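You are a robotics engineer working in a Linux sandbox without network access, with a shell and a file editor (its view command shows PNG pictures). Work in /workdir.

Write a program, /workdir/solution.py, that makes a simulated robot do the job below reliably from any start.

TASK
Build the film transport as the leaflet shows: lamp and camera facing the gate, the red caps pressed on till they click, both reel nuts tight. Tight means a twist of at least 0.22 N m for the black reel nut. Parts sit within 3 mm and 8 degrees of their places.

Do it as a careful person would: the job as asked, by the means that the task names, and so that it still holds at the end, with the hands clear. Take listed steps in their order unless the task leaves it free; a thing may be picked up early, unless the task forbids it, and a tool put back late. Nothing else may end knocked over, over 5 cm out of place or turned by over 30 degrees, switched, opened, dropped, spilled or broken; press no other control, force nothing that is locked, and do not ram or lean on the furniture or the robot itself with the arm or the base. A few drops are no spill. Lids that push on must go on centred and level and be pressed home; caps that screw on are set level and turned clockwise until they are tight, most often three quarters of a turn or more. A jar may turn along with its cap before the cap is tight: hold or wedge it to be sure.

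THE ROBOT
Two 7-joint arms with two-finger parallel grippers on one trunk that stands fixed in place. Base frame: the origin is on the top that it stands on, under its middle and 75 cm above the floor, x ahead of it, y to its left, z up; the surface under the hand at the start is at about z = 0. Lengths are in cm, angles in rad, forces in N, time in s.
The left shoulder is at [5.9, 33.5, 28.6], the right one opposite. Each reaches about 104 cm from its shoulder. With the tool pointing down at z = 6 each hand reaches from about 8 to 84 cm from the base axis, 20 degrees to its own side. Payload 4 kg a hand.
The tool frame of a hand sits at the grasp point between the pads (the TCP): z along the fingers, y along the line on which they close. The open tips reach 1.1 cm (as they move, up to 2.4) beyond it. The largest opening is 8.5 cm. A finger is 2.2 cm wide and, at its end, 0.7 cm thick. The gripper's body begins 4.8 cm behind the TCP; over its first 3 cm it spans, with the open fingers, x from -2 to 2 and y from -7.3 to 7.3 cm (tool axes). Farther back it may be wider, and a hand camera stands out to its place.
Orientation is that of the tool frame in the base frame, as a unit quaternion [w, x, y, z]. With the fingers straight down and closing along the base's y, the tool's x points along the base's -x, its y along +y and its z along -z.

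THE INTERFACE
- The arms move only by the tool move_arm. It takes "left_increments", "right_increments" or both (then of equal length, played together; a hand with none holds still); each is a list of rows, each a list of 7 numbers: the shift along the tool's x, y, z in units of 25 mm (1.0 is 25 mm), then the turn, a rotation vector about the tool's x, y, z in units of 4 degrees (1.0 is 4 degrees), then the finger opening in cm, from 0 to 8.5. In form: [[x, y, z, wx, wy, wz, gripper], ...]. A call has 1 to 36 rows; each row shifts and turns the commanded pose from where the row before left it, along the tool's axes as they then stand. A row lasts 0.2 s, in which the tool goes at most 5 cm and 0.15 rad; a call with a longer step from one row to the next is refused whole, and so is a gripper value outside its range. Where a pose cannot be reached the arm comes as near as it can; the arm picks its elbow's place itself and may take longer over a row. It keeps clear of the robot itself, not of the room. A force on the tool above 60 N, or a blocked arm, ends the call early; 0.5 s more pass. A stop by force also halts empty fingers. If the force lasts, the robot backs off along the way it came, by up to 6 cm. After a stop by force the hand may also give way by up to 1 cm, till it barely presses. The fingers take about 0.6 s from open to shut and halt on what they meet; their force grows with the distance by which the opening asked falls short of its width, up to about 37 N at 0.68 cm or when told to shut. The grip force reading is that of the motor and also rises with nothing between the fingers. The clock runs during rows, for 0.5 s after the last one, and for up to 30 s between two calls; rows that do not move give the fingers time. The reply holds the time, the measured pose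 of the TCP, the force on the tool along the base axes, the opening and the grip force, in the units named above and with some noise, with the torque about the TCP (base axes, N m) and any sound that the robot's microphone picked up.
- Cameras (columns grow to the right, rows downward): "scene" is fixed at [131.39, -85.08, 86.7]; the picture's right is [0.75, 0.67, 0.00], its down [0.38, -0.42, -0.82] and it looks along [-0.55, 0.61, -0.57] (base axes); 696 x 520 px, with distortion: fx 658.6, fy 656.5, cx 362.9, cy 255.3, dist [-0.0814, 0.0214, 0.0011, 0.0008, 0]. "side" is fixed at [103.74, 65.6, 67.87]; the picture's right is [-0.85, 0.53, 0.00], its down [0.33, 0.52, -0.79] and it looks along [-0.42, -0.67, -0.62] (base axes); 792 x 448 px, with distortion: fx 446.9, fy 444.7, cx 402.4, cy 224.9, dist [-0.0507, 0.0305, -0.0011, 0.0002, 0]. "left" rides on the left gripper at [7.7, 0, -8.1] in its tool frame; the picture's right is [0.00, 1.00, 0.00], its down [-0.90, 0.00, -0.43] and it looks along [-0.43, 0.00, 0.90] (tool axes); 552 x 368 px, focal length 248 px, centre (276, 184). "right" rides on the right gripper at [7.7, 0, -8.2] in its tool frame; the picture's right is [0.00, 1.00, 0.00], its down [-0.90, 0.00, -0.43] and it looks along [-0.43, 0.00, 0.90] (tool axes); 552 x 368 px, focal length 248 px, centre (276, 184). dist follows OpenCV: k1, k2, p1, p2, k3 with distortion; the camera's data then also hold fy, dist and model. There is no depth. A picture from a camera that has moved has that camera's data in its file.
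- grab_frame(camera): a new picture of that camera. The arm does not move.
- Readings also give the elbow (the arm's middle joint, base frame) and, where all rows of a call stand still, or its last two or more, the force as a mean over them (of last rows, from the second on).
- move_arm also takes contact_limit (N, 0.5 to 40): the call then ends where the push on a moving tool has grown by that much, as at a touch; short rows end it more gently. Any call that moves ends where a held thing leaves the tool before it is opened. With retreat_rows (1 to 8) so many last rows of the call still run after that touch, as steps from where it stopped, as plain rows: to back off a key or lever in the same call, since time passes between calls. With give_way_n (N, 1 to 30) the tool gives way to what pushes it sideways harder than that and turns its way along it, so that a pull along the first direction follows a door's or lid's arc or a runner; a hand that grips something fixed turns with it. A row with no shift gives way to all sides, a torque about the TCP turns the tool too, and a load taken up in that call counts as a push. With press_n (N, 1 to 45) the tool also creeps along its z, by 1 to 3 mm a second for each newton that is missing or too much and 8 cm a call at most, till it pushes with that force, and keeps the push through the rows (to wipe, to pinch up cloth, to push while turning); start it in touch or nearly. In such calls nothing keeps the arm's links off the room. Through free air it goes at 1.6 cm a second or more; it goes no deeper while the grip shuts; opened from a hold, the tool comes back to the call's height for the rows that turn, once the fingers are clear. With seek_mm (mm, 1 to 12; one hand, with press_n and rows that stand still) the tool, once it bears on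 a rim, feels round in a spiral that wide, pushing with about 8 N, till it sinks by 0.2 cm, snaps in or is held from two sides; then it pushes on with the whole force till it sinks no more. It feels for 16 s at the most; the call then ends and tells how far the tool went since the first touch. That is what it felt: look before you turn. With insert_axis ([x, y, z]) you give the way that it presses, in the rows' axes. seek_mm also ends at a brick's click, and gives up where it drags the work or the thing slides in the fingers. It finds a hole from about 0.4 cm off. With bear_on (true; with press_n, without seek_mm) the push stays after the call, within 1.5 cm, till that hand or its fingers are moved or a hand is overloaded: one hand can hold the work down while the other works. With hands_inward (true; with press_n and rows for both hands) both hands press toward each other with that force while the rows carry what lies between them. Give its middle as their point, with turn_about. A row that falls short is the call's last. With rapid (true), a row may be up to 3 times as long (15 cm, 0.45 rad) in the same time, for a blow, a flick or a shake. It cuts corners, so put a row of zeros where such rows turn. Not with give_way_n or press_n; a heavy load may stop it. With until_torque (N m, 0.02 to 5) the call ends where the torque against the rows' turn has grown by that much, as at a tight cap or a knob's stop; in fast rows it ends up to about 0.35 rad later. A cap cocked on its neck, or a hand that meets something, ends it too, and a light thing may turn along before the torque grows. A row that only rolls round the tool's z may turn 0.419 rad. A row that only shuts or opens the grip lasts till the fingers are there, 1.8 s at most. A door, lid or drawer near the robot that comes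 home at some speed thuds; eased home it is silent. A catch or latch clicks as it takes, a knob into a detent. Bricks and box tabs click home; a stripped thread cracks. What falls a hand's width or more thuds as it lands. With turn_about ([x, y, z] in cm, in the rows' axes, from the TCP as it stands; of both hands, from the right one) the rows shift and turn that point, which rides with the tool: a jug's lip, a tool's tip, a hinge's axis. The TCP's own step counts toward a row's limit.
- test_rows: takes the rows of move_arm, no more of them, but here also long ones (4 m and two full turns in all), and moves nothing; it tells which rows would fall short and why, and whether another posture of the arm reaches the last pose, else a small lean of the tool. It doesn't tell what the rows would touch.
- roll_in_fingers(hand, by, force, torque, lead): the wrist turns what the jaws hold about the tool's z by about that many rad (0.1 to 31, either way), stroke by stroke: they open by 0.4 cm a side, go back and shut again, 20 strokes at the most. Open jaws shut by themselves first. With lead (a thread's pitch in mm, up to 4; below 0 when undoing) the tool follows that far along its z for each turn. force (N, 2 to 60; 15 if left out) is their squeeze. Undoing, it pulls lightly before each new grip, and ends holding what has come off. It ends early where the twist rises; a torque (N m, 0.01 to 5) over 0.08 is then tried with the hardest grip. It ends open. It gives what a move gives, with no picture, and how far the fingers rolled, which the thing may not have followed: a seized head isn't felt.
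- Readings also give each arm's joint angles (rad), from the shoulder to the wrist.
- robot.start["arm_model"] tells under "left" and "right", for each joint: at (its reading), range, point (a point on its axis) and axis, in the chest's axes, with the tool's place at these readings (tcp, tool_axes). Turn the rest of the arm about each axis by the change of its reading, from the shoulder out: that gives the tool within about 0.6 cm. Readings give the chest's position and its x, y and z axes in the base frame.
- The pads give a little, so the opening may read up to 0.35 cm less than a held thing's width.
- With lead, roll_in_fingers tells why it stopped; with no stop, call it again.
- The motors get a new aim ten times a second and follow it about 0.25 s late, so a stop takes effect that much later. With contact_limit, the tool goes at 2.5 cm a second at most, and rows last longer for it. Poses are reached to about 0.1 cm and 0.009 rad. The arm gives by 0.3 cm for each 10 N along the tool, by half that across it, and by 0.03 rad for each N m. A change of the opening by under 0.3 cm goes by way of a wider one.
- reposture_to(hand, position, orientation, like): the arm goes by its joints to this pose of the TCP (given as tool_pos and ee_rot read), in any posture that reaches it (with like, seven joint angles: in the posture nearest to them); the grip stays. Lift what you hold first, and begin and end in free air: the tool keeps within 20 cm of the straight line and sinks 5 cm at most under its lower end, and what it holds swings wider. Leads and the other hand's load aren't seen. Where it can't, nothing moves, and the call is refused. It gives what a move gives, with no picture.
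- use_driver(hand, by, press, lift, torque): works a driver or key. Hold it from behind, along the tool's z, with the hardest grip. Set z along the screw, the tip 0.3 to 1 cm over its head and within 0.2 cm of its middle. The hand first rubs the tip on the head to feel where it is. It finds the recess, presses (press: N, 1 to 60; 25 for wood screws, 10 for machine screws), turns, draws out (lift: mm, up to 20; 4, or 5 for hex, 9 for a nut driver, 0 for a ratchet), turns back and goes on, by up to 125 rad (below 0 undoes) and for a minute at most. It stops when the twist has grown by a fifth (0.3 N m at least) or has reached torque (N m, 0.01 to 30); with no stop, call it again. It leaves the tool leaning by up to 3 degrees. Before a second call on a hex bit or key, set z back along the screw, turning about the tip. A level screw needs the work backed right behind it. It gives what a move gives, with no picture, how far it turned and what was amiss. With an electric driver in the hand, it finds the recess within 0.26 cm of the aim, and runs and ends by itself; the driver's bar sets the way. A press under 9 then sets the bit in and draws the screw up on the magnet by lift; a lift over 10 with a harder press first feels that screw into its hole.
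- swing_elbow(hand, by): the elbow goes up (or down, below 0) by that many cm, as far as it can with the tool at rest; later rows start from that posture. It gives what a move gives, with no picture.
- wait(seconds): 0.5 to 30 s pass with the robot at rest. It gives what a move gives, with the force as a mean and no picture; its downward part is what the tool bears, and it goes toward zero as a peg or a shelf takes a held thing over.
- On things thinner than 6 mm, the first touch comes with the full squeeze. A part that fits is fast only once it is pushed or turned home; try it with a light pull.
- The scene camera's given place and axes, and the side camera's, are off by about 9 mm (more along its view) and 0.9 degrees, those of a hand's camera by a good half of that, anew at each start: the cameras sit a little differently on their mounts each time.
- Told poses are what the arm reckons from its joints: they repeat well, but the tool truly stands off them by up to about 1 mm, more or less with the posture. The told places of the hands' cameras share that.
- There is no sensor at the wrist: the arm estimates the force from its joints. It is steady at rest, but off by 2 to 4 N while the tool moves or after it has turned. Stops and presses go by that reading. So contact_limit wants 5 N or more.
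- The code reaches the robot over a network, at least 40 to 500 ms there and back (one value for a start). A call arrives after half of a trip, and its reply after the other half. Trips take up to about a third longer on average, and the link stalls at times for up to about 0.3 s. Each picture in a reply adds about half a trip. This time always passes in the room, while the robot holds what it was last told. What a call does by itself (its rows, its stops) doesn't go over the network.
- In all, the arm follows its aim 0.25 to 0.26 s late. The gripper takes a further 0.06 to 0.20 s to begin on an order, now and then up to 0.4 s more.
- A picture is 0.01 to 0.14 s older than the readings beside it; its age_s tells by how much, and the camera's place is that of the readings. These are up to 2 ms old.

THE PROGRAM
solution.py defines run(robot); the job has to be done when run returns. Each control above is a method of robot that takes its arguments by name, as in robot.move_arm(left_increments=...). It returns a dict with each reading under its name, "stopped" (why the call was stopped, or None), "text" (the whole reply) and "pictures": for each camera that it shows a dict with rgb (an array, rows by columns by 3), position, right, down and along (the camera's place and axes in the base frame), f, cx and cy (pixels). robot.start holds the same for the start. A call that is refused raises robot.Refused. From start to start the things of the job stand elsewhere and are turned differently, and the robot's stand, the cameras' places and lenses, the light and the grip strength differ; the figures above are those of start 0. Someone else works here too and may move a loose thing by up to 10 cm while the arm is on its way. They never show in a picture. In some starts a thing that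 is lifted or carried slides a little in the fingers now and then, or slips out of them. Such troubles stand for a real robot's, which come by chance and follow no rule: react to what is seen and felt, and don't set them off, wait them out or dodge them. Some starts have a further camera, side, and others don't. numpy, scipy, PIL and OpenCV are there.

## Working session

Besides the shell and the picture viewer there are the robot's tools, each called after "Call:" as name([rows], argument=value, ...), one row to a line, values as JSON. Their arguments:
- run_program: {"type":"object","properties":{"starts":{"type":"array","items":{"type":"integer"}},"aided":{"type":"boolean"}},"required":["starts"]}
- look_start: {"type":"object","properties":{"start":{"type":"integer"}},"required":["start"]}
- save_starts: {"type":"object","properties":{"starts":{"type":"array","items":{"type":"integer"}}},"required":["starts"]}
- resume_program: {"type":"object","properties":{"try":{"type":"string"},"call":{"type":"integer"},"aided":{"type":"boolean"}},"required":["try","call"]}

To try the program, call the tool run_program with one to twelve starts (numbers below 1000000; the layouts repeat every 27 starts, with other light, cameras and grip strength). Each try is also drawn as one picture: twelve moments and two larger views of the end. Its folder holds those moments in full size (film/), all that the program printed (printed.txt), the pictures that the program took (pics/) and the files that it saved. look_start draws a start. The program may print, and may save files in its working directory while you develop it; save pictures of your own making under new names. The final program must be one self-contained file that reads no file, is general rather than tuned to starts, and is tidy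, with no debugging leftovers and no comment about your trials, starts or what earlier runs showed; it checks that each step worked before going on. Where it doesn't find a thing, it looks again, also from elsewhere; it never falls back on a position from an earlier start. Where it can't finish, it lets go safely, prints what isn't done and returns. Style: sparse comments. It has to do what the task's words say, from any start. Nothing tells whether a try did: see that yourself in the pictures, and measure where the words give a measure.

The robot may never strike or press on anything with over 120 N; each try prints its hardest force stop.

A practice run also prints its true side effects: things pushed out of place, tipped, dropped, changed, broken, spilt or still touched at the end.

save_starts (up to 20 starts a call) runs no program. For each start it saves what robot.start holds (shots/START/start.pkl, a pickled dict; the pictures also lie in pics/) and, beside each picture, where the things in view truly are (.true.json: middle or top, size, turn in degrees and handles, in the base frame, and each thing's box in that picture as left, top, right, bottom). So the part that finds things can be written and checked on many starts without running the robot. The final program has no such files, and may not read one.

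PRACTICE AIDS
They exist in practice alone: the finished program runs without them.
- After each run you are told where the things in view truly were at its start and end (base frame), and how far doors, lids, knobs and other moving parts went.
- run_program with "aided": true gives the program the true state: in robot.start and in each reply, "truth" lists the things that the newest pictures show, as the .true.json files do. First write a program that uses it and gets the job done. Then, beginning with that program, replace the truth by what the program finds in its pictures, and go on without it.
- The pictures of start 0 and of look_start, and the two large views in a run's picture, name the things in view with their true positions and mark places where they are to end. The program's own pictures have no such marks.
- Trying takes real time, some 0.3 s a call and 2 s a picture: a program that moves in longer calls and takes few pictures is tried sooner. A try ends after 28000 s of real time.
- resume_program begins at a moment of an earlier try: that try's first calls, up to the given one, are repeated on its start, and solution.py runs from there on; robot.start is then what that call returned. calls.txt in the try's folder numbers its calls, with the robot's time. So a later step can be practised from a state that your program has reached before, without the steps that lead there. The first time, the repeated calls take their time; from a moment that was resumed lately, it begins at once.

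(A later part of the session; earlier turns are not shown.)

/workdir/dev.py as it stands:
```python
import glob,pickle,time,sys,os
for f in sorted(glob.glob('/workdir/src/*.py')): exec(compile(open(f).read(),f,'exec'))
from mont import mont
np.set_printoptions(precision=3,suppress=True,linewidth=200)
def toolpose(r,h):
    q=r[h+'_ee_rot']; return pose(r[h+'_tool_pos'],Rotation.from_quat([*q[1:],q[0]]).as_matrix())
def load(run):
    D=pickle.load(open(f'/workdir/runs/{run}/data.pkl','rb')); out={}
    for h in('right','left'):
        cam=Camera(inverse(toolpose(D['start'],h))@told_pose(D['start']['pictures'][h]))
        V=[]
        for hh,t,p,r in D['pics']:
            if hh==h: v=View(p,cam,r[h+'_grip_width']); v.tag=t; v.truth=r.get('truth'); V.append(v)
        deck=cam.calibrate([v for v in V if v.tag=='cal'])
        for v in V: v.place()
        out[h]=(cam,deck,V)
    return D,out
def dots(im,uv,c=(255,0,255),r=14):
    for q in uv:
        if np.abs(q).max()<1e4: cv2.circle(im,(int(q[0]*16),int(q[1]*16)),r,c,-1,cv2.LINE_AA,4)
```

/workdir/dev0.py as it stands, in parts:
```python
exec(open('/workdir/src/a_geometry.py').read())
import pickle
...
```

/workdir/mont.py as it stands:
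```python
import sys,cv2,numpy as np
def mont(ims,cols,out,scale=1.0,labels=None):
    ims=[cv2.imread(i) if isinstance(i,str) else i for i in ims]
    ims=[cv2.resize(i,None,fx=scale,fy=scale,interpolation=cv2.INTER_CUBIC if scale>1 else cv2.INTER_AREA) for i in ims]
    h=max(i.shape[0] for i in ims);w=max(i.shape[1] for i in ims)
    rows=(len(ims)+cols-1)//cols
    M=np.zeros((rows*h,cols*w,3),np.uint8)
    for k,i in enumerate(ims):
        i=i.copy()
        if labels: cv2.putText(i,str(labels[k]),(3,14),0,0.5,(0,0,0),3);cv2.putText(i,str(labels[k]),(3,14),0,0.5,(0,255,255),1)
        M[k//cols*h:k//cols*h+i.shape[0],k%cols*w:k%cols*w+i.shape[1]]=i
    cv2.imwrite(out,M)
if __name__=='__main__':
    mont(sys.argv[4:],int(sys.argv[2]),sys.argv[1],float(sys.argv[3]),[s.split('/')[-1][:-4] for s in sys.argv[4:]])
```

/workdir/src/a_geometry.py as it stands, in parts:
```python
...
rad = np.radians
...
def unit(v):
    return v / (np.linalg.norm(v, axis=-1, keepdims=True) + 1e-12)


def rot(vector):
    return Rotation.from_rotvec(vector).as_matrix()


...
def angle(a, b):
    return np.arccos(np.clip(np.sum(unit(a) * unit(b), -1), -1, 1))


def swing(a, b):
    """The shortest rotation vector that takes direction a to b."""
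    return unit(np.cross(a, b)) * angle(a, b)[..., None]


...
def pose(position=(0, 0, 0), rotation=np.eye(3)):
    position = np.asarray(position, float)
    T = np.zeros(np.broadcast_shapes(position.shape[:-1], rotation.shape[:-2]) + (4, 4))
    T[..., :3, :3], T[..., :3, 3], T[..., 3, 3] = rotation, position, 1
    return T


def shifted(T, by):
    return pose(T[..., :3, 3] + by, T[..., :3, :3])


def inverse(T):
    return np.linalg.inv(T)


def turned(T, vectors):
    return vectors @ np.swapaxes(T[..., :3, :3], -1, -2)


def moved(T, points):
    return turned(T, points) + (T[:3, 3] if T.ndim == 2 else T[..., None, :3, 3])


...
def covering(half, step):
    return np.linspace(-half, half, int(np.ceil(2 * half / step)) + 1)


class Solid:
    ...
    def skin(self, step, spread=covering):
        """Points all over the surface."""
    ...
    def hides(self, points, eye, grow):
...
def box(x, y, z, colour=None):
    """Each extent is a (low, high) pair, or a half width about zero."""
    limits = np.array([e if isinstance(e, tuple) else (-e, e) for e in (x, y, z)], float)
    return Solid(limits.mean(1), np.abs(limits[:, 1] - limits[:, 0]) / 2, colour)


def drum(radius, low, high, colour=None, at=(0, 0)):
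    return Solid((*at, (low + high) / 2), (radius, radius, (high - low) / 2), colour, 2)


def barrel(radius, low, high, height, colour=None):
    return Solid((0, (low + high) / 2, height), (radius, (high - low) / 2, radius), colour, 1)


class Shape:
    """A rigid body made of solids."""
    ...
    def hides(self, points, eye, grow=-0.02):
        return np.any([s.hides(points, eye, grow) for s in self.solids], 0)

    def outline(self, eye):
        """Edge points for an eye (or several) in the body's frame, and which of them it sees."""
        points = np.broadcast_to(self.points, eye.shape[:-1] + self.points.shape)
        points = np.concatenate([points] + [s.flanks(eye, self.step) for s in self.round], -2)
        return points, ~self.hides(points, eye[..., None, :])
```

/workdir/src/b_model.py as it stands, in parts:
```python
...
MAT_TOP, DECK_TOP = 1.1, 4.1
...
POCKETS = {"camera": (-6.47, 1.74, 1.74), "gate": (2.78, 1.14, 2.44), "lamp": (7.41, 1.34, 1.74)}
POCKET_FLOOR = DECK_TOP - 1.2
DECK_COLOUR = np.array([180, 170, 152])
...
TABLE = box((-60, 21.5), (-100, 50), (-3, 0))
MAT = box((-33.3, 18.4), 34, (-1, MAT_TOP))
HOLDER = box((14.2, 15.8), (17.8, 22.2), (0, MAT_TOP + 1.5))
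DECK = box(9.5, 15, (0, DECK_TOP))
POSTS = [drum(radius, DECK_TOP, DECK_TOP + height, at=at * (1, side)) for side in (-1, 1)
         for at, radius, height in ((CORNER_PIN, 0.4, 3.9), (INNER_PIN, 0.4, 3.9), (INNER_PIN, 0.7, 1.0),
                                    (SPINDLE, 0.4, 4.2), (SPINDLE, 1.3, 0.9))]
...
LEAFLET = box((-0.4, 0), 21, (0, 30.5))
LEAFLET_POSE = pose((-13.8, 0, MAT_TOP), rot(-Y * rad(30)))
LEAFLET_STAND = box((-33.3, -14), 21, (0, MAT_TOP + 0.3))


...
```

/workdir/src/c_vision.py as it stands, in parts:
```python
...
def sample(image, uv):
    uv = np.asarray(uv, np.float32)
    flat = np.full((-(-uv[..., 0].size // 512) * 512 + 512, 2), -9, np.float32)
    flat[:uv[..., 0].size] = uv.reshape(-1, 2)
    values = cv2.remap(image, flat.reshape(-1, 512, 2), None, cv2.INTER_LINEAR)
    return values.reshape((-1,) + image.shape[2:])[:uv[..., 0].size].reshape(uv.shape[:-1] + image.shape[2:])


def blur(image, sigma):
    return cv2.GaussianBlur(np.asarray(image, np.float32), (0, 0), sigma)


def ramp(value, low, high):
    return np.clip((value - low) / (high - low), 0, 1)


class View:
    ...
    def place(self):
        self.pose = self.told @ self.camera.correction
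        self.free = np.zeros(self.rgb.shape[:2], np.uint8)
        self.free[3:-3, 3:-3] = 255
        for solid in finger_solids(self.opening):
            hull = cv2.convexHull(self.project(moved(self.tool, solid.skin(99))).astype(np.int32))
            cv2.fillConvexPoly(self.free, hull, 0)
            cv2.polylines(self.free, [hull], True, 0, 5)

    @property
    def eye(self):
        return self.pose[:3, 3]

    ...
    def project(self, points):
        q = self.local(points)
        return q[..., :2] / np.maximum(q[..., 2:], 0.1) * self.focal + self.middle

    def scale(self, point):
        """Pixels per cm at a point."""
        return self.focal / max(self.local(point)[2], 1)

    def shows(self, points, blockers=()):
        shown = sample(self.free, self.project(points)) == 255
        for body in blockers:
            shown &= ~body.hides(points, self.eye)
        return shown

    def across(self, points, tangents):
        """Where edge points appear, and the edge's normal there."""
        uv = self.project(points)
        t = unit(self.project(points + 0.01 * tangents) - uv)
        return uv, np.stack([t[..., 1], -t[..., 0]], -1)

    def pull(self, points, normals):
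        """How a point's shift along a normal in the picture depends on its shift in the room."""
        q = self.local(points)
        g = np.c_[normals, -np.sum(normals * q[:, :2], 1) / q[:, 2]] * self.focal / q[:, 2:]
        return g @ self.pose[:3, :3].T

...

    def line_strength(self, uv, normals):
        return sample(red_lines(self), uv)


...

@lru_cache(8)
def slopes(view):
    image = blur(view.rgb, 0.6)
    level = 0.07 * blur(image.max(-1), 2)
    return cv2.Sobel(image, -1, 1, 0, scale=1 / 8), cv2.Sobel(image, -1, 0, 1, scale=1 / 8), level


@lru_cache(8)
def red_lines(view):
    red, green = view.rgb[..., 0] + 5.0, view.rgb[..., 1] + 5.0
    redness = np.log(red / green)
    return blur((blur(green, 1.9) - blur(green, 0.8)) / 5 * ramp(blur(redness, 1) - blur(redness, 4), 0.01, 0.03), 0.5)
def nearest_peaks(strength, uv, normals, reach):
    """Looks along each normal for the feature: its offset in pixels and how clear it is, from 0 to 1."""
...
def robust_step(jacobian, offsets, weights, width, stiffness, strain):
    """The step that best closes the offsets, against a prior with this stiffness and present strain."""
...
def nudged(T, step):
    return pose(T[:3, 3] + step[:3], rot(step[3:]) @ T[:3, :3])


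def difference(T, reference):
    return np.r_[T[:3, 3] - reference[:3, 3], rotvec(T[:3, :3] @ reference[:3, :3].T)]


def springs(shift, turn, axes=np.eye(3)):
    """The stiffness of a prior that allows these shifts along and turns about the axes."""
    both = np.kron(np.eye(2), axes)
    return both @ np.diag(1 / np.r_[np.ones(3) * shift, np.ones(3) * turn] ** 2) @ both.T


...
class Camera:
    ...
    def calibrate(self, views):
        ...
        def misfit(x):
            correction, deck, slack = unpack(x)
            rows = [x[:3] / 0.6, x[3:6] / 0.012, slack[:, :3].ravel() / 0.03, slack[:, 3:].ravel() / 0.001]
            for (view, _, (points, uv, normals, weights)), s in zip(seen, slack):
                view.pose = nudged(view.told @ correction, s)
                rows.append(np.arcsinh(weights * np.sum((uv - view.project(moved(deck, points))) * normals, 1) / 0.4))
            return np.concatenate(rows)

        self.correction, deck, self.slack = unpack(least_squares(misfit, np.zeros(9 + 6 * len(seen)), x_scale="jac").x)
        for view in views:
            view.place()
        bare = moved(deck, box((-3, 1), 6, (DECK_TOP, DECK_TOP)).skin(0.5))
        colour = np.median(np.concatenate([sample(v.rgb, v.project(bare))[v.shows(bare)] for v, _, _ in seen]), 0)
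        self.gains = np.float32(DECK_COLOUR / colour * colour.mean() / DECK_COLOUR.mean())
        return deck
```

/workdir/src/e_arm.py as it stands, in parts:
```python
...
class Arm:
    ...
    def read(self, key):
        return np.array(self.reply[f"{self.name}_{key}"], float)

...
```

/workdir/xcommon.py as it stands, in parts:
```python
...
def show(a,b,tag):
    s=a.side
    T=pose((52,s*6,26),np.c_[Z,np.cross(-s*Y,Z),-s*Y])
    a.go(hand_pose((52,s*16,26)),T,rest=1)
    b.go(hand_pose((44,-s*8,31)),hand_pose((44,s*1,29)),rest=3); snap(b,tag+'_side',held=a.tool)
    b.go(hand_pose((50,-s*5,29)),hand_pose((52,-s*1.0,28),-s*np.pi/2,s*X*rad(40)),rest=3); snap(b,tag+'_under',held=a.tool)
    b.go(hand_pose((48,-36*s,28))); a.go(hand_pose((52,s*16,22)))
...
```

View /workdir/v/a.png

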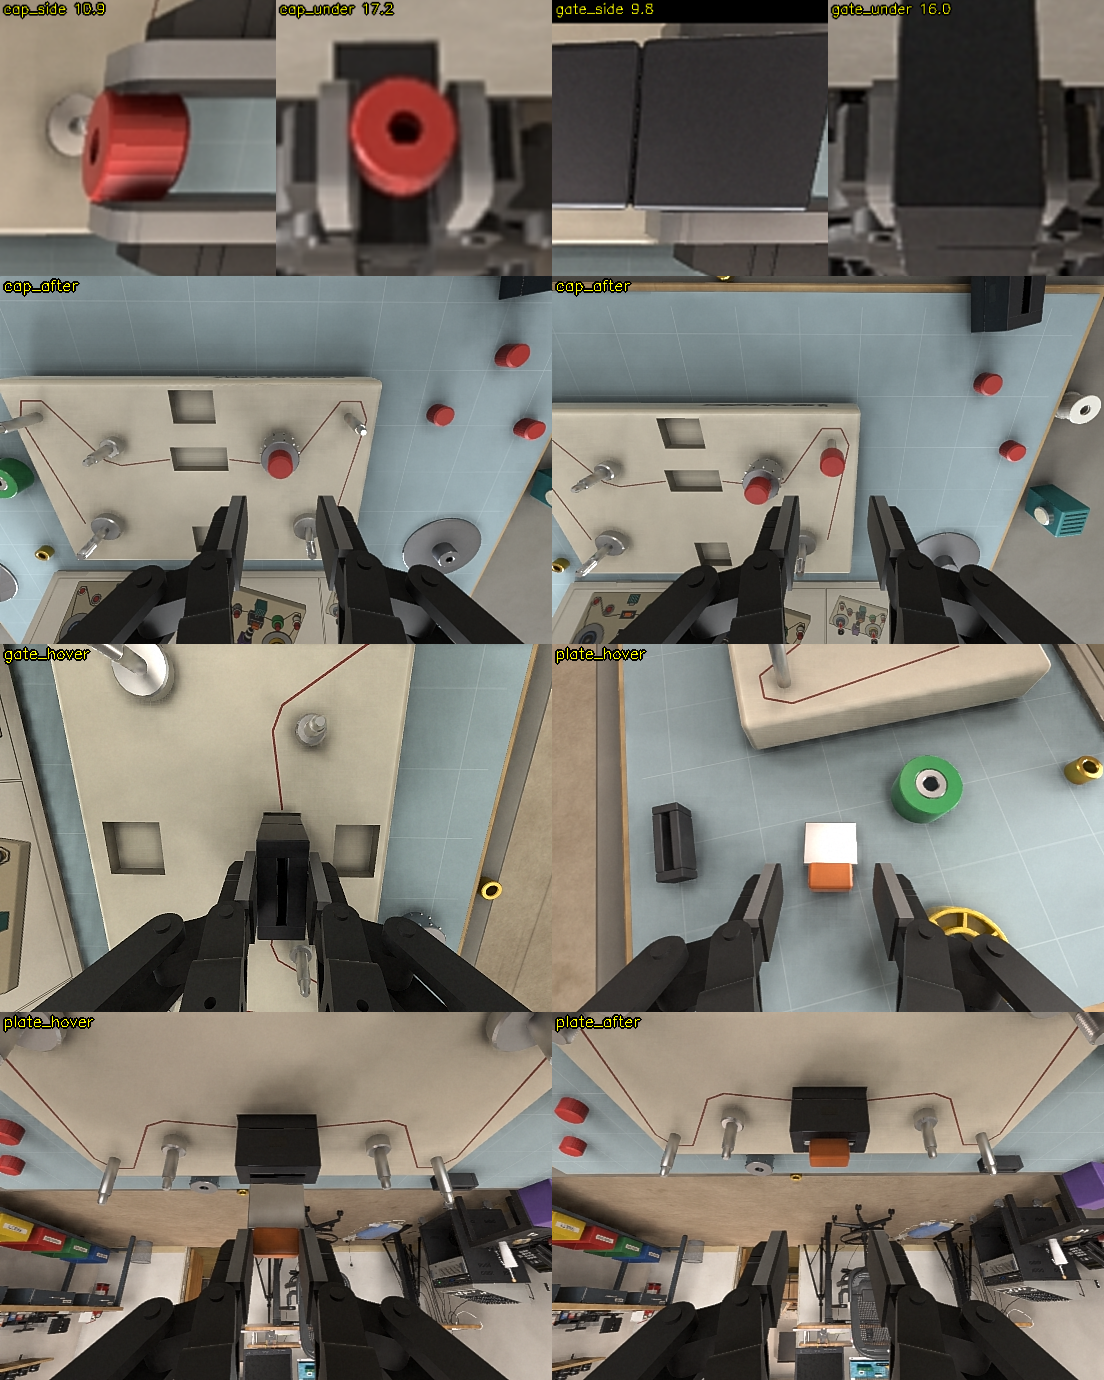

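```bash
cd /workdir && cat >> src/b_model.py <<'E'
@dataclass(eq=False)
class Kind:
    """A sort of part. Its frame is at the middle of its body, with z up as it is fitted and y along a lens."""
    name: str
    count: int
    shape: Shape
    width: float
    round: bool = True
    half_turn: object = None
    rests: tuple = ((0, 0), (90, 0))

    def __post_init__(self):
        self.colour = self.shape.solids[0].colour
        self.top = self.shape.skin[:, 2].max()
        self.radius = np.linalg.norm(self.shape.skin[:, :2], axis=1).max()
        self.likenesses = [np.eye(4)] + ([] if self.half_turn is None else [pose(rotation=rot(self.half_turn * np.pi))])


def sleeve(colour, radius, half, *rings, step=0.3):
    marks = [drum(r, z, z, c) for r, c in rings for z in (-half, half)]
    return Shape(drum(radius, -half, half, colour), *marks, step=step)


def core(colour):
    return Kind(f"{colour} core", 1, sleeve(colour, 2.5, 0.8, (2.27, None), (1.3, None), step=0.45), 5.0, half_turn=X)


ANY_END = ((0, 0), (90, 0), (180, 0))
GATE = Kind("film gate", 1, Shape(box(2.4, 1.1, 2.3, "black"), box(1.61, 0.22, (2.3, 2.3)), step=0.4), 2.2, False, Z,
            ANY_END + ((0, 90),))
PLATE = Kind("pressure plate", 1, Shape(box(1.19, 0.58, (0.7, 2.05), "orange"), box(1.56, 0.12, (-2.05, 0.7))), 2.4,
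             False, Z, ((0, 0), (80, 0), (180, 0), (0, 90)))
CAMERA = Kind("camera", 1, Shape(box(1.7, 1.7, 2.4, "purple"), barrel(1.1, 1.7, 5.2, 0.8), step=0.4), 3.4, False, None,
              ANY_END + ((0, 90), (0, -90), (-31, 0)))
LAMP = Kind("lamp house", 1, Shape(box(1.7, 1.3, 2.3, "teal"), barrel(0.9, 1.3, 1.9, 0.8, "pale"),
                                   *[box((x - 0.11, x + 0.11), 0.95, (2.3, 2.3)) for x in (-1.13, 0, 1.13)], step=0.4),
            3.4, False, None, ANY_END + ((0, 90), (0, -90), (-75, 0)))
SPACER = Kind("brass spacer", 2, sleeve("yellow", 0.8, 0.5, (0.44, None), step=0.2), 1.6, half_turn=X)
WHITE_ROLLER = Kind("white roller", 2, sleeve("pale", 1.27, 1, (0.43, None), step=0.25), 2.52, half_turn=X)
GREEN_ROLLER = Kind("green roller", 1, sleeve("green", 1.8, 1, (0.9, None), (0.44, None)), 3.56, half_turn=X)
SPROCKET = Kind("sprocket", 1, sleeve("metal", 1.33, 1, (0.45, None), step=0.25), 2.85, half_turn=X)
CAP = Kind("red cap", 4, Shape(drum(0.9, -0.7, 0.7, "red"), drum(0.33, -0.7, -0.7), step=0.2), 1.8, rests=ANY_END)
PLATTER = Kind("reel platter", 2, Shape(drum(4.6, -0.95, -0.65, "metal"), drum(1.22, -0.65, 0.95), drum(0.45, 0.95, 0.95),
                                        drum(0.45, -0.95, -0.95), step=0.45), 2.42, rests=((0, 0),))
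BLUE_CORE, YELLOW_CORE = core("blue"), core("yellow")
NUT = Kind("reel nut", 2, Shape(drum(1.8, -0.3, 0.7, "black"), drum(1.45, -0.7, -0.3), drum(0.42, 0.7, 0.7),
                                drum(0.42, -0.7, -0.7)), 3.56, rests=ANY_END)
KINDS = (CAMERA, LAMP, BLUE_CORE, YELLOW_CORE, GREEN_ROLLER, PLATE, CAP, SPACER, GATE, PLATTER, NUT, WHITE_ROLLER, SPROCKET)


E
cat >> dev.py <<'E'
KN={'film gate':GATE,'pressure plate':PLATE,'scanner camera':CAMERA,'lamp house':LAMP,'brass spacer':SPACER,'white guide roller':WHITE_ROLLER,'green cleaning roller':GREEN_ROLLER,'film sprocket':SPROCKET,'reel platter':PLATTER,'blue film core':BLUE_CORE,'yellow film core':YELLOW_CORE,'black reel nut':NUT}
OFF={CAMERA:1.75,LAMP:.3}
def tpose(t):
    k=KN[t['name']]; R=rot(Z*rad(t['yaw'])); return pose(np.array(t['centre'])-R@Y*OFF.get(k,0),R)
RUNS=['006_start%d'%s for s in(0,1,7,15,25,26)]
def crop(v,c,px=40,n=240):
    uv=v.project(c); s=px/v.scale(c); M=np.array([[s,0,n/2-s*uv[0]],[0,s,n/2-s*uv[1]]])
    return cv2.warpAffine(v.rgb[...,::-1],M,(n,n),flags=cv2.INTER_CUBIC),lambda p:v.project(p)*s+M[:,2]
def overlay(v,k,T,n=240):
    im,f=crop(v,T[:3,3],n/2.6/k.shape.size,n); p,vis=k.shape.outline(moved(inverse(T),v.eye)); dots(im,f(moved(T,p[vis]))); return im
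E
cat > t3.py <<'E'
from dev import *
import collections
S=collections.defaultdict(list); best={}
def hsv(c): return cv2.cvtColor(np.float32(c).reshape(-1,1,3),cv2.COLOR_RGB2HSV).reshape(-1,3)
for run in RUNS:
    D,out=load(run)
    for h,(cam,deck,V) in out.items():
        for v in V:
            lev=np.median(v.rgb.max(-1)[v.free>0])
            def add(n,P): 
                P=P[v.shows(P)]
                if len(P): c=hsv(sample(v.rgb,v.project(P))*cam.gains); S[n].append(np.c_[c,c[:,2]/lev])
            add('mat',moved(deck,box((11,17),16,(1.1,1.1)).skin(1))); add('table',moved(deck,box(15,(-48,-35),(0,0)).skin(1))); add('rim',moved(deck,box(15,(33.75,33.75),(1.1,1.1)).skin(1)));add('deck',moved(deck,box((-3,1),6,(4.1,4.1)).skin(1)))
            for t in v.truth or []:
                if t['tilt']: continue
                k=KN[t['name']]; T=tpose(t); e=moved(inverse(T),v.eye)
                for col,P in k.shape.patches:
                    P=P[~k.shape.hides(P,e)]; top=P[:,2]>P[:,2].max()-.01 if len(P) else []
                    if col in('pale','metal') and len(P): add(k.name+'/top',moved(T,P[top])); add(k.name+'/side',moved(T,P[~top]))
                    else: add(k.name+'/'+col,moved(T,P))
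                if v.shows(moved(T,k.shape.skin)).all(): best.setdefault(k.name,[]).append((v.scale(T[:3,3]),overlay(v,k,T)))
            im=hsv(v.rgb*cam.gains); m=(im[:,1]>.5)&((im[:,0]<12)|(im[:,0]>340))&(im[:,2]>60)
            if v.tag!='cal' and m.sum()>300: S['red'].append(np.c_[im[m],im[m,2]/lev])
for n in sorted(S):
    a=np.concatenate(S[n]); 
    if n=='red': a[:,0]=(a[:,0]+180)%360-180
    q=np.percentile(a,[10,25,50,75,90],axis=0).T; print(f'{n:24s}',q[0].round().astype(int),q[1].round(2),q[2].round().astype(int),q[3].round(2))
ims=[]
for n,c in(('camera',6),('lamp house',3),('sprocket',5),('white roller',4),('reel platter',3),('reel nut',3)): ims+=[b[1] for b in sorted(best[n],key=lambda b:-b[0])[:c]]
mont(ims,6,'v/a.png')
E
python3 t3.py
```

```text
blue core/blue           [211 214 217 219 223] [0.21 0.29 0.39 0.52 0.59] [ 56  72 102 139 165] [0.36 0.47 0.66 0.9  1.05]
brass spacer/yellow      [ 38  41  45  57 120] [0.09 0.17 0.39 0.56 0.65] [ 76  96 122 160 203] [0.47 0.58 0.75 0.99 1.24]
camera/purple            [ 30  35 139 198 267] [0.05 0.1  0.12 0.15 0.33] [ 55  81 110 142 164] [0.33 0.48 0.64 0.87 1.  ]
deck                     [36 37 39 40 41] [0.15 0.15 0.16 0.16 0.16] [175 183 192 203 212] [1.07 1.12 1.18 1.24 1.29]
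film gate/black          [ 36 186 197 209 293] [0.03 0.07 0.12 0.16 0.21] [29 36 52 73 93] [0.18 0.24 0.33 0.46 0.59]
green roller/green       [121 132 136 143 157] [0.18 0.27 0.42 0.51 0.55] [ 72  89 127 162 183] [0.45 0.55 0.78 0.99 1.1 ]
lamp house/side          [ 54 116 175 187 194] [0.03 0.05 0.08 0.16 0.3 ] [ 93 107 133 218 257] [0.6  0.68 0.85 1.35 1.56]
lamp house/teal          [174 179 181 184 186] [0.23 0.31 0.42 0.49 0.55] [ 71  84 107 136 157] [0.47 0.53 0.69 0.88 1.  ]
lamp house/top           [ 37  55 116 174 183] [0.01 0.02 0.04 0.07 0.11] [102 116 142 195 234] [0.68 0.74 0.92 1.28 1.5 ]
mat                      [179 184 188 191 194] [0.09 0.1  0.11 0.12 0.12] [110 129 146 160 170] [0.69 0.81 0.92 1.   1.06]
pressure plate/orange    [20 22 24 25 26] [0.45 0.56 0.66 0.73 0.76] [115 162 213 228 239] [0.79 1.04 1.39 1.47 1.53]
red                      [1 2 3 3 4] [0.55 0.59 0.63 0.67 0.69] [ 86 129 166 182 197] [0.55 0.84 1.08 1.18 1.27]
reel nut/black           [ 17  25  35 188 207] [0.03 0.05 0.08 0.11 0.13] [ 37  55  67  84 104] [0.23 0.34 0.41 0.52 0.66]
reel platter/side        [ 43 181 192 196 200] [0.03 0.05 0.08 0.11 0.12] [103 120 141 167 195] [0.64 0.76 0.88 1.04 1.2 ]
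reel platter/top         [ 15  22  29 218 270] [0.01 0.03 0.05 0.06 0.07] [112 130 164 200 234] [0.68 0.79 1.02 1.25 1.46]
rim                      [30 34 35 36 40] [0.05 0.25 0.35 0.38 0.39] [137 162 183 198 213] [0.81 0.97 1.1  1.19 1.29]
sprocket/side            [140 191 197 202 207] [0.03 0.07 0.13 0.16 0.18] [ 67  77  91 109 135] [0.43 0.49 0.58 0.68 0.85]
sprocket/top             [ 13  20  28 216 334] [0.01 0.02 0.04 0.06 0.07] [115 120 137 166 195] [0.72 0.77 0.85 1.04 1.23]
table                    [32 34 37 40 45] [0.07 0.09 0.11 0.12 0.13] [ 99 131 147 158 168] [0.64 0.86 0.94 1.   1.07]
white roller/side        [ 34  37  47  75 167] [0.02 0.03 0.06 0.11 0.15] [105 123 155 202 235] [0.68 0.8  1.   1.31 1.49]
white roller/top         [ 34  38  42  59 107] [0.02 0.03 0.06 0.07 0.08] [217 230 244 254 256] [1.41 1.5  1.59 1.63 1.68]
yellow core/yellow       [42 45 47 50 63] [0.22 0.41 0.55 0.68 0.74] [ 89 103 132 178 223] [0.54 0.63 0.81 1.06 1.31]
```

View /workdir/v/a.png

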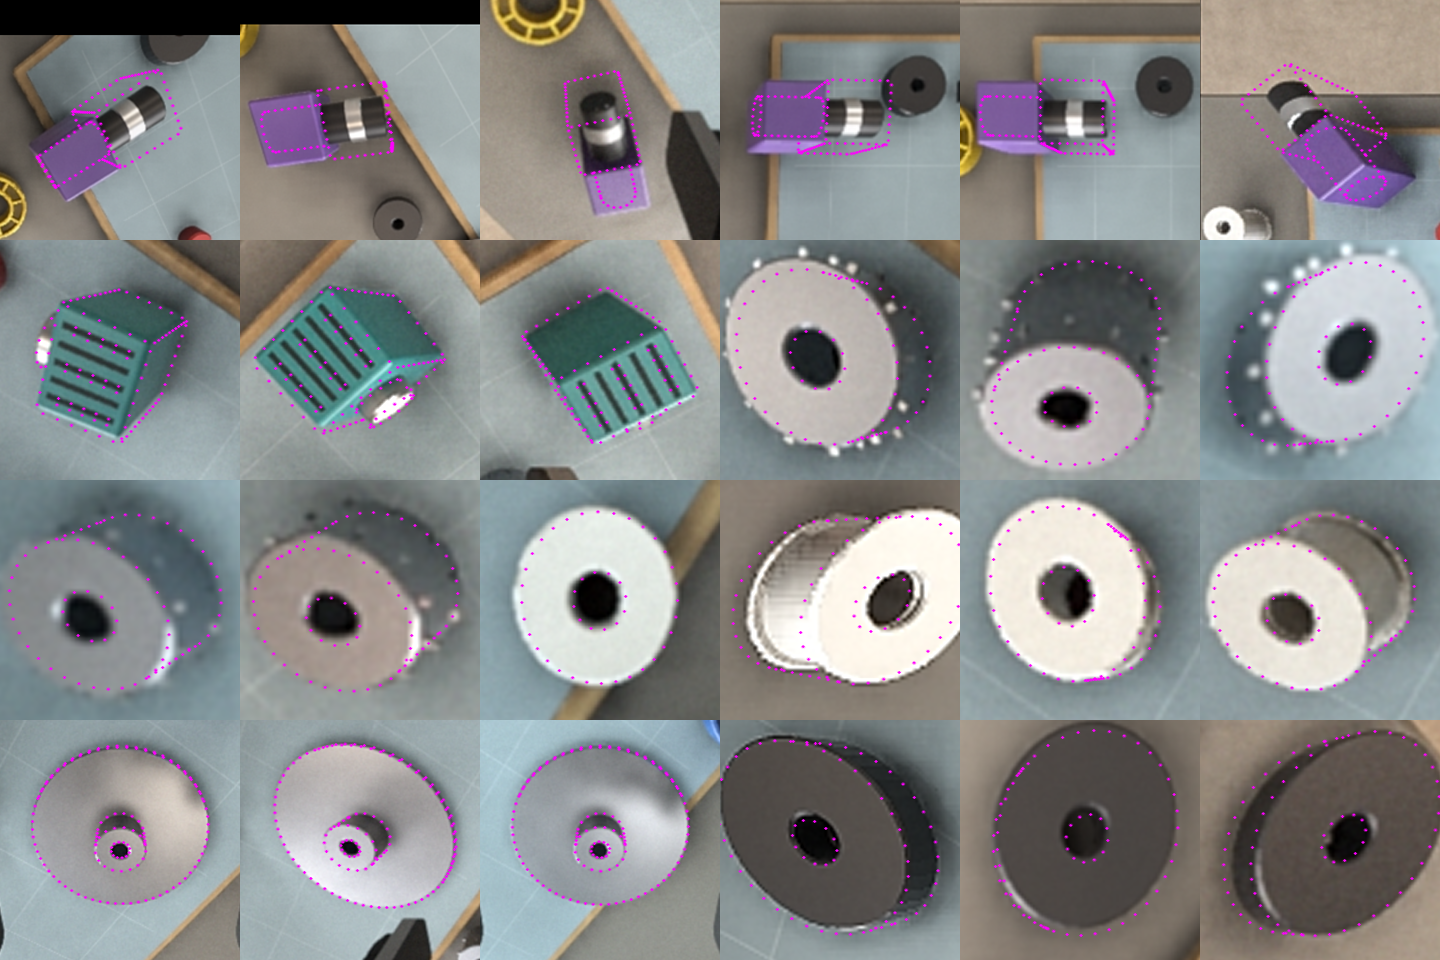

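```bash
cd /workdir && python3 - <<'E'
s=open('src/a_geometry.py').read()
s=s.rstrip()+'''


@dataclass(eq=False)
class Body:
    """A shape somewhere in the room."""
    shape: Shape
    pose: np.ndarray

    @property
    def position(self):
        return self.pose[:3, 3]

    def distance(self, points):
        return self.shape.distance(moved(inverse(self.pose), points))

    def hides(self, points, eye):
        local = inverse(self.pose)
        return self.shape.hides(moved(local, points), moved(local, eye), -0.06)

    def between(self, eye, point, margin):
        along = np.clip((self.position - point) @ unit(eye - point), 0, np.linalg.norm(eye - point))
        return np.linalg.norm(point + along * unit(eye - point) - self.position) < self.shape.size + margin


'''
open('src/a_geometry.py','w').write(s)
s=open('src/b_model.py').read()
s=s.replace("POCKET_FLOOR = DECK_TOP - 1.2","POCKET_FLOOR = DECK_TOP - 1")
s=s.replace('''sleeve("metal", 1.33, 1, (0.45, None), step=0.25)''','''sleeve("dull", 1.36, 1, (0.44, None), step=0.25)''')
open('src/b_model.py','w').write(s)
s=open('src/c_vision.py').read()
s=s.replace('''    def line_strength(self''','''    def colours(self, points):
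        """Hue, saturation, and brightness against the rest of the picture."""
        rgb = sample(self.rgb, self.project(points)) * self.camera.gains / self.brightness
        return cv2.cvtColor(np.float32(rgb)[None], cv2.COLOR_RGB2HSV)[0] if len(points) else np.zeros((0, 3))

    def line_strength(self''')
s=s.replace('''            cv2.polylines(self.free, [hull], True, 0, 5)
''','''            cv2.polylines(self.free, [hull], True, 0, 5)
        self.brightness = np.median(self.rgb.max(-1)[self.free > 0])
''')
s=s.replace('''@lru_cache(8)
def red_lines''','''@lru_cache(8)
def edge_field(view):
    """Per pixel, an edge's direction as the cosine and sine of twice its angle, and its clearness."""
    gx, gy, level = slopes(view)
    xx, yy, xy = (np.einsum("ijk,ijk->ij", a, b) for a, b in ((gx, gx), (gy, gy), (gx, gy)))
    clearness = ramp(np.sqrt(xx + yy) / (5 + level), 0.25, 1) * (view.free > 0)
    return np.dstack([xx - yy, 2 * xy, xx + yy]) * (clearness / (xx + yy + 1e-6))[..., None]


@lru_cache(8)
def red_lines''')
s=s.replace("self.correction, deck, self.slack = unpack","self.correction, deck, _ = unpack")
open('src/c_vision.py','w').write(s)
s=open('dev.py').read()
s=s.replace("R=rot(Z*rad(t['yaw']));","R=rot(Z*rad(t['yaw']+180*(k is CAMERA)));")
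open('dev.py','w').write(s)
E
cat > src/d_parts.py <<'E'
# ---------------------------------------------------------------- finding the parts

HUES = {"red": (1, 12, 0.42), "orange": (22, 9, 0.5), "yellow": (48, 13, 0.45), "green": (135, 25, 0.28),
        "teal": (180, 15, 0.27), "blue": (220, 15, 0.28), "purple": (272, 25, 0.2)}
GREYS = {"black": (0.68, 0.48), "pale": (0.8, 1.3), "dull": (1.4, 0.8), "metal": (0.35, 0.55)}
RESTING = springs((0.5, 0.5, 0.02), (0.005, 0.005, 0.3))
LOOSE = springs((0.5, 0.5, 0.25), (0.15, 0.15, 0.3))


def tint(colours, name):
    hue, saturation, value = colours.T
    if name in GREYS:
        return ramp(saturation, 0.35, 0.25) * ramp(value, *GREYS[name])
    middle, width, least = HUES[name]
    return ramp(abs((hue - middle + 180) % 360 - 180), width + 3, width - 3) * ramp(saturation - least, -0.06, 0.06)


def edge_matches(view, shape, T, reach, blockers):
    """The shape's edge points that a view shows, how their shift tells in it, their offsets and weights."""
    points, shown = shape.outline(moved(inverse(T), view.eye))
    points = moved(T, points)
    shown[shown] = view.shows(points[shown], blockers)
    uv, normals = view.across(points[shown], turned(T, shape.tangents[shown]))
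    return (points[shown], view.pull(points[shown], normals), *nearest_peaks(view.edge_strength, uv, normals, reach))


def in_the_way(bodies, view, shape, T):
    return [body for body in bodies if body.between(view.eye, T[:3, 3], shape.size)]


def fit_shape(views, shape, guess, stiffness, bodies=(), reaches=(0.4, 0.3, 0.2, 0.15), start=None):
    """The pose near the guess at which the shape's edges lie on those of the pictures."""
    T = guess if start is None else start
    blockers = [in_the_way(bodies, view, shape, guess) for view in views]
    for reach in reaches:
        found = [edge_matches(view, shape, T, max(2, reach * view.scale(T[:3, 3])), b) for view, b in zip(views, blockers)]
        points, g, offsets, weights = (np.concatenate(a) for a in zip(*found))
        T = nudged(T, robust_step(np.c_[g, np.cross(points - T[:3, 3], g)], offsets, weights, 0.3 + 3 * reach,
                                  stiffness, difference(T, guess)))
    return T


@dataclass
class Evidence:
    """What pictures say of a part at a pose: edge points shown, those borne out, and the share in its colour."""
    shown: float = 0
    borne: float = 0
    colour: float = 0

    @property
    def quality(self):
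        return self.borne / (self.shown + 3) * min(1, 0.2 + 2 * self.colour)

    @property
    def weight(self):
        return self.borne - self.shown * (0.55 - 0.3 * self.colour)


def weigh(views, shape, T, bodies=()):
    evidence, tints = Evidence(), [[0]]
    for view in views:
        blockers = in_the_way(bodies, view, shape, T)
        _, g, offsets, weights = edge_matches(view, shape, T, max(2.5, 0.2 * view.scale(T[:3, 3])), blockers)
        offsets = offsets - g @ robust_step(g, offsets, weights, 1, np.eye(3) / 0.05 ** 2, np.zeros(3))
        evidence.shown += len(weights)
        evidence.borne += np.sum(np.sqrt(weights) * np.exp(-(offsets / (0.6 + 0.05 * view.scale(T[:3, 3]))) ** 2))
        for colour, spots in shape.patches:
            spots = moved(T, spots[~shape.hides(spots, moved(inverse(T), view.eye))])
            tints.append(tint(view.colours(spots[view.shows(spots, blockers)]), colour))
    evidence.colour = np.concatenate(tints).mean()
    return evidence


def best_shifts(views, shape, poses, shifts):
    """Slides each pose by each shift over the pictures' edges; gives each pose at its best, the best first."""
    scores = np.zeros((len(poses), len(shifts)))
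    centre = poses[:, :3, 3].mean(0)
    for view in views:
        field = blur(edge_field(view)[..., :2], 0.14 * view.scale(centre))
        slides = np.float32(view.project(centre + shifts) - view.project(centre))[:, None]
        points, shown = shape.outline((inverse(poses) @ np.r_[view.eye, 1])[:, :3])
        uv, normals = view.across(moved(poses, points), turned(poses, shape.tangents))
        for i, keep in enumerate(shown):
            nx, ny = normals[i, keep].T
            found = sample(field, np.float32(uv[i, keep]) + slides).reshape(len(shifts), -1)
            scores[i] += found @ np.c_[nx * nx - ny * ny, 2 * nx * ny].ravel() / np.sqrt(keep.sum())
    return shifted(poses, shifts[scores.argmax(1)])[np.argsort(-scores.max(1))]


def rest_turns(kind):
    return [rot(rad(np.r_[rest, 0.0])) for rest in kind.rests]


def standing(kind, xy, rotation, level):
    return pose((*xy, level - (kind.shape.skin @ rotation[2]).min()), rotation)


@dataclass(eq=False)
class Part(Body):
    kind: Kind
    views: list
    resting: bool
    fitted: bool = False


class Bench:
    """What is known of the deck and of the parts around and on it."""

    def __init__(self, deck):
        self.deck, self.parts = deck, []

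    def fixtures(self):
        return [Body(shape, self.deck @ T) for shape, T in FIXTURES]

    def bodies(self, *but):
        return self.fixtures() + [part for part in self.parts if part not in but]

    def level(self, points):
        local = moved(inverse(self.deck), points * (1, 1, 0) + 0.5 * Z)
        return np.select([DECK.distance(local) < 0, MAT.distance(local) < 0], [DECK_TOP, MAT_TOP], 0.0)

    def supports(self, kind, point):
        """The levels on which a part near a point may rest, each with the tilt that it would have there."""
        around = turned(self.deck, np.array([X, Y, -X, -Y]))
        levels = self.level(point + around * (kind.shape.size + 1))
        found = [(level, np.eye(3)) for level in set(levels)]
        for way, level in zip(around, levels):
            if level < self.level(point - way * (kind.shape.size + 1)):
                found += [(level, rot(np.cross(Z, way) * rad(tilt))) for tilt in (11, 24, 37, 50)]
        return found

    def settle(self, kind, T):
        """The pose flat on a level that T is close to, if there is one."""
        for likeness, rest in itertools.product(kind.likenesses, rest_turns(kind)):
            up = likeness[:3, :3] @ rest[2]
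            if kind.round:
                up = np.r_[unit(T[2, :2]) * np.linalg.norm(up[:2]), up[2]]
            tilt = swing(T[:3, :3] @ up, Z)
            for level in (0, MAT_TOP, DECK_TOP):
                flat = standing(kind, T[:2, 3], rot(tilt) @ T[:3, :3], level)
                if np.linalg.norm(tilt) < 0.04 + 0.16 / kind.shape.size and abs(flat[2, 3] - T[2, 3]) < 0.28:
                    return flat

    def refine(self, kind, T, views, bodies):
        T = fit_shape(views, kind.shape, T, LOOSE, bodies)
        flat = self.settle(kind, T)
        T = fit_shape(views, kind.shape, *((T, LOOSE) if flat is None else (flat, RESTING)), bodies, (0.2, 0.15))
        return Part(kind.shape, T, kind, views, flat is not None)

    def locate(self, kind, point, views, bodies):
        """The likeliest part of this kind near a point, and the evidence for it."""
        around = point + np.array([X, Y, -X, -Y, Z / 2, 0 * Z]) * kind.shape.size * 0.8
        worth = [view.shows(around, bodies[:2]).mean() ** 3 * view.scale(point) * unit(view.eye - point)[2] for view in views]
        views = [views[i] for i in np.argsort(worth)[::-1][:4] if worth[i] > 0.2 * max(worth)]
        if not views:
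            return None, Evidence()
        poses = []
        for (level, tilt), rest in itertools.product(self.supports(kind, point), rest_turns(kind)):
            yaws = [0] if kind.round and abs(rest[2, 2]) > 0.99 else rad(np.arange(0, 360, 15))
            for yaw in yaws:
                T = standing(kind, point[:2], tilt @ rot(Z * yaw) @ rest, level)
                poses.append(shifted(T, -turned(T, kind.shape.solids[0].centre) * (1, 1, 0)))
        shifts = np.array(list(itertools.product(covering(1.5, 0.3), covering(1.5, 0.3), [0])))
        poses = best_shifts(views[:3], kind.shape, np.array(poses), shifts)[:4 if kind.round else 10]
        parts = [self.refine(kind, T, views, bodies) for T in poses]
        return max(((part, weigh(views, kind.shape, part.pose, bodies)) for part in parts), key=lambda f: f[1].weight)

    def missing(self, kind):
        return kind.count - sum(part.kind is kind for part in self.parts)

    def cues(self, views, kinds):
        """A grid over the table, and for each kind a map of where the pictures hint at it."""
        grid = np.stack(np.meshgrid(np.arange(15, 86, 0.25), np.arange(-66, 62, 0.25), [0], indexing="ij"), -1)[:, :, 0]
        on_table = TABLE.distance(moved(inverse(self.deck), grid) - Z) < 0.5
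        grid[..., 2] = self.level(grid) + 1.3
        total, cues = np.zeros(on_table.shape), {kind: np.zeros(on_table.shape) for kind in kinds}
        for view in views:
            shown = on_table & view.shows(grid) & (unit(view.eye - grid)[..., 2] > 0.5)
            shown[shown] = view.shows(grid[shown], self.fixtures()[:2])
            weight = unit(view.eye - grid[shown])[:, 2] ** 8
            colours, field = view.colours(grid[shown]), sample(blur(edge_field(view), 5), view.project(grid[shown]))
            curved = 4 * (field[:, 2] - np.linalg.norm(field[:, :2], axis=1))
            total[shown] += weight
            for kind in kinds:
                cues[kind][shown] += weight * (tint(colours, kind.colour) if kind.colour in (*HUES, "black") else curved)
        return grid, {kind: cue / (total + 1e-6) for kind, cue in cues.items()}

    def search(self, views):
        """Adds the missing parts that these views show."""
        grid, cues = self.cues(views, [kind for kind in KINDS if self.missing(kind)])
        for kind, cue in cues.items():
            for body in self.bodies()[1:]:
                hinted = cue > 0.05
                cue[hinted] *= np.all([body.distance(grid[hinted] + z * Z) > 0.35 for z in (-1.1, 0, 1.5)], 0)
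            cue, found = blur(cue, min(0.25 * kind.width, 1.5)), []
            for _ in range(self.missing(kind) + (2 if kind.colour in HUES else 7)):
                if cue.max() < 0.12:
                    break
                point = grid[np.unravel_index(cue.argmax(), cue.shape)]
                cue[np.linalg.norm((grid - point)[..., :2], axis=-1) < 0.8 * kind.width] = 0
                found.append(self.locate(kind, point, views, self.bodies()))
                print("   try", kind.name, point, found[-1][1], round(found[-1][1].quality, 2)) if DEBUG > 1 else 0
            for part, evidence in sorted(found, key=lambda f: -f[1].quality):
                if self.missing(kind) and evidence.quality > 0.4 and self.plausible(part, evidence):
                    self.parts.append(part)
                    part.evidence = evidence

    def plausible(self, part, evidence):
        skin = moved(part.pose, part.shape.skin * 0.7)
        if any((body.distance(skin) < 0).mean() > 0.1 for body in self.bodies()):
            return False
        twin = {WHITE_ROLLER: SPROCKET, SPROCKET: WHITE_ROLLER}.get(part.kind)
        return not (twin and self.missing(twin) and weigh(part.views, twin.shape, part.pose).colour > evidence.colour)


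DEBUG = 1
E
python3 - <<'E'
s=open('/workdir/src/b_model.py').read()
s=s.replace('''LEAFLET_STAND = box((-33.3, -14), 21, (0, MAT_TOP + 0.3))
''','''LEAFLET_STAND = box((-33.3, -13.8), 21, (0, MAT_TOP + 0.3))
FIXTURES = [(Shape(DECK, step=0.6), np.eye(4)), (Shape(LEAFLET, step=0.6), LEAFLET_POSE), (Shape(*POSTS), np.eye(4)),
            (Shape(LEAFLET_STAND, step=0.6), np.eye(4)), (Shape(HOLDER), pose((15, 20, MAT_TOP)))]
''').replace("HOLDER = box((14.2, 15.8), (17.8, 22.2), (0, MAT_TOP + 1.5))","HOLDER = box(0.8, 2.2, (0, 1.5))")
open('/workdir/src/b_model.py','w').write(s)
E
cat >> dev.py <<'E'
def compare(parts,truth,verbose=True):
    out=[]
    for t in truth:
        k=KN[t['name']]; c=np.array(t['centre'])
        cand=[(np.linalg.norm(moved(p.pose,Y*OFF.get(k,0))-c),i,p) for i,p in enumerate(parts) if p.kind is k]
        if not cand: out.append(f"MISSING {k.name} {c}"); continue
        d,_,p=min(cand); tilt=np.degrees(angle(p.pose[:3,2],Z))
        if k.round and k.half_turn is not None: tilt=min(tilt,180-tilt)
        dy=0
        if not k.round and t['tilt']<3: dy=np.degrees(min(np.linalg.norm(difference(p.pose@S,tpose(t))[3:]) for S in k.likenesses))
        q=p.evidence.quality if hasattr(p,'evidence') else 1
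        if d>.25 or abs(tilt-t['tilt'])>4 or dy>3 or q<.55 or verbose: out.append(f"{k.name} {c} d={d:.2f} tilt {tilt:.0f}/{t['tilt']} dyaw {dy:.0f} q={q:.2f} rest={p.resting} nv={len(p.views)}")
    return out
E
cat > t4.py <<'E'
from dev import *
import dev
dev.DEBUG=int(sys.argv[1])
ims=[];lab=[]
for run in [f'006_start{s}' for s in sys.argv[2:]] or RUNS:
    D,out=load(run); V=[v for h in out for v in out[h][2] if v.tag in('cal','survey')]
    b=Bench(out['left'][1]); t=time.time(); b.search(V); print(run,len(b.parts),f'{time.time()-t:.1f}s',[(p.position.round(1).tolist(),round(p.evidence.quality,2),round(p.pose[2,2],2)) for p in b.parts if p.kind is CAP])
    for l in compare(b.parts,D['truth'],False): print('  ',l)
    for p in b.parts:
        if p.pose[2,2]<.99 or p.evidence.quality<.55 or p.kind is CAMERA: ims.append(overlay(p.views[0],p.kind,p.pose,180)); lab.append(f'{run[9:]} {p.evidence.quality:.2f}')
mont(ims,8,'v/a.png',1,lab)
E
python3 t4.py 1 2>&1 | sed 's/np.float64//g'
```

```text
006_start0 20 21.3s [([55.0, -21.7, 1.8], (0.81), (1.0)), ([57.7, 25.7, 1.8], (0.78), (1.0)), ([71.3, -22.2, 1.8], (0.76), (1.0)), ([75.4, 2.8, 1.8], (0.7), (1.0))]
   white roller [ 70.9 -35.5   2.1] d=44.03 tilt 66/0 dyaw 0 q=0.73 rest=False nv=2
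   camera [69.5 29.2  3.5] d=0.06 tilt 0/0 dyaw 0 q=0.55 rest=True nv=4
006_start1 20 23.5s [([62.8, -32.9, 1.8], (0.85), (1.0)), ([64.0, 15.4, 1.8], (0.78), (1.0)), ([70.3, 9.2, 1.8], (0.77), (1.0)), ([66.1, -38.1, 0.7], (0.7), (1.0))]
   reel platter [ 38.6 -32.7   2. ] d=16.14 tilt 52/0 dyaw 0 q=0.45 rest=False nv=2
   camera [57.1 34.2  2.4] d=0.13 tilt 0/0 dyaw 1 q=0.54 rest=True nv=4
   reel nut [49.2 34.7  0.7] d=0.15 tilt 8/0 dyaw 0 q=0.78 rest=False nv=4
006_start7 20 25.2s [([68.5, 21.0, 1.8], (0.78), (1.0)), ([65.4, 16.5, 1.8], (0.74), (1.0)), ([74.5, 11.6, 1.8], (0.73), (1.0)), ([74.4, -32.1, 1.8], (0.68), (1.0))]
   blue core [ 72.  -38.3   1.5] d=0.27 tilt 20/18 dyaw 0 q=0.62 rest=False nv=4
   brass spacer [ 70.7 -18.2   1.6] d=0.20 tilt 0/0 dyaw 0 q=0.49 rest=True nv=4
   white roller [68.9 35.4  1. ] d=59.60 tilt 0/0 dyaw 0 q=0.73 rest=True nv=4
   green roller [75.3  4.   2.1] d=0.25 tilt 0/0 dyaw 0 q=0.73 rest=True nv=4
   sprocket [ 70.9 -13.2   2.1] d=48.81 tilt 0/0 dyaw 0 q=0.70 rest=True nv=4
   camera [73.8 26.9  3.5] d=0.10 tilt 0/0 dyaw 0 q=0.53 rest=True nv=3
006_start15 17 17.8s [([70.1, 32.2, 1.8], (0.78), (1.0)), ([73.6, -17.5, 1.8], (0.77), (1.0)), ([68.8, 5.5, 1.8], (0.74), (1.0)), ([59.4, -25.7, 1.8], (0.72), (1.0))]
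   brass spacer [49.4 26.3  1.6] d=0.08 tilt 0/0 dyaw 0 q=0.46 rest=True nv=4
   white roller [ 69.2 -20.9   2.1] d=43.88 tilt 82/0 dyaw 0 q=0.66 rest=False nv=1
   white roller [41.8 42.5  1. ] d=70.37 tilt 82/0 dyaw 0 q=0.66 rest=False nv=1
   sprocket [ 72.6 -11.7   2.1] d=32.95 tilt 71/0 dyaw 0 q=0.69 rest=False nv=4
   film gate [ 63.7 -28.9   2.9] d=76.06 tilt 125/19 dyaw 0 q=0.68 rest=False nv=1
   pressure plate [64.1 42.4  2.1] d=0.07 tilt 0/0 dyaw 0 q=0.55 rest=True nv=4
   MISSING reel nut [ 48.9 -30.6   0.7]
   MISSING reel nut [56.2 44.7  0.7]
006_start25 20 17.5s [([69.4, -26.3, 1.8], (0.83), (1.0)), ([72.4, 4.5, 2.1], (0.79), (1.0)), ([45.6, -26.5, 1.8], (0.78), (1.0)), ([76.9, -9.6, 0.7], (0.69), (1.0))]
   brass spacer [76.8 -1.   0.7] d=0.08 tilt 90/90 dyaw 0 q=0.50 rest=True nv=4
   white roller [64.5 28.9  1.2] d=60.46 tilt 31/90 dyaw 0 q=0.74 rest=False nv=3
   film gate [ 60.8 -40.9   3.4] d=83.24 tilt 126/0 dyaw 136 q=0.60 rest=False nv=1
   camera [70.9 18.7  3.5] d=0.14 tilt 0/0 dyaw 1 q=0.52 rest=True nv=4
   reel nut [57.  11.7  1.8] d=52.62 tilt 94/0 dyaw 0 q=0.52 rest=False nv=4
006_start26 20 18.9s [([72.2, -32.1, 0.7], (0.81), (1.0)), ([71.6, -6.4, 2.1], (0.76), (1.0)), ([55.9, 27.6, 1.8], (0.74), (1.0)), ([70.9, -13.9, 1.8], (0.74), (1.0))]
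   reel platter [42.  39.4  2. ] d=0.09 tilt 0/0 dyaw 0 q=0.55 rest=True nv=4
   brass spacer [65.7 24.4  1.6] d=0.10 tilt 0/0 dyaw 0 q=0.50 rest=True nv=4
   film gate [ 59.2 -30.5   1.1] d=74.36 tilt 125/90 dyaw 0 q=0.74 rest=False nv=1
   pressure plate [72.3 13.1  1.6] d=0.17 tilt 80/80 dyaw 0 q=0.50 rest=True nv=4
   lamp house [ 64.  -18.    3.4] d=0.10 tilt 0/0 dyaw 4 q=0.48 rest=True nv=4
   camera [54.7 45.2  2.4] d=0.10 tilt 0/0 dyaw 1 q=0.54 rest=True nv=4
   reel nut [ 74.6 -22.    1.8] d=0.09 tilt 10/0 dyaw 0 q=0.63 rest=False nv=4
```

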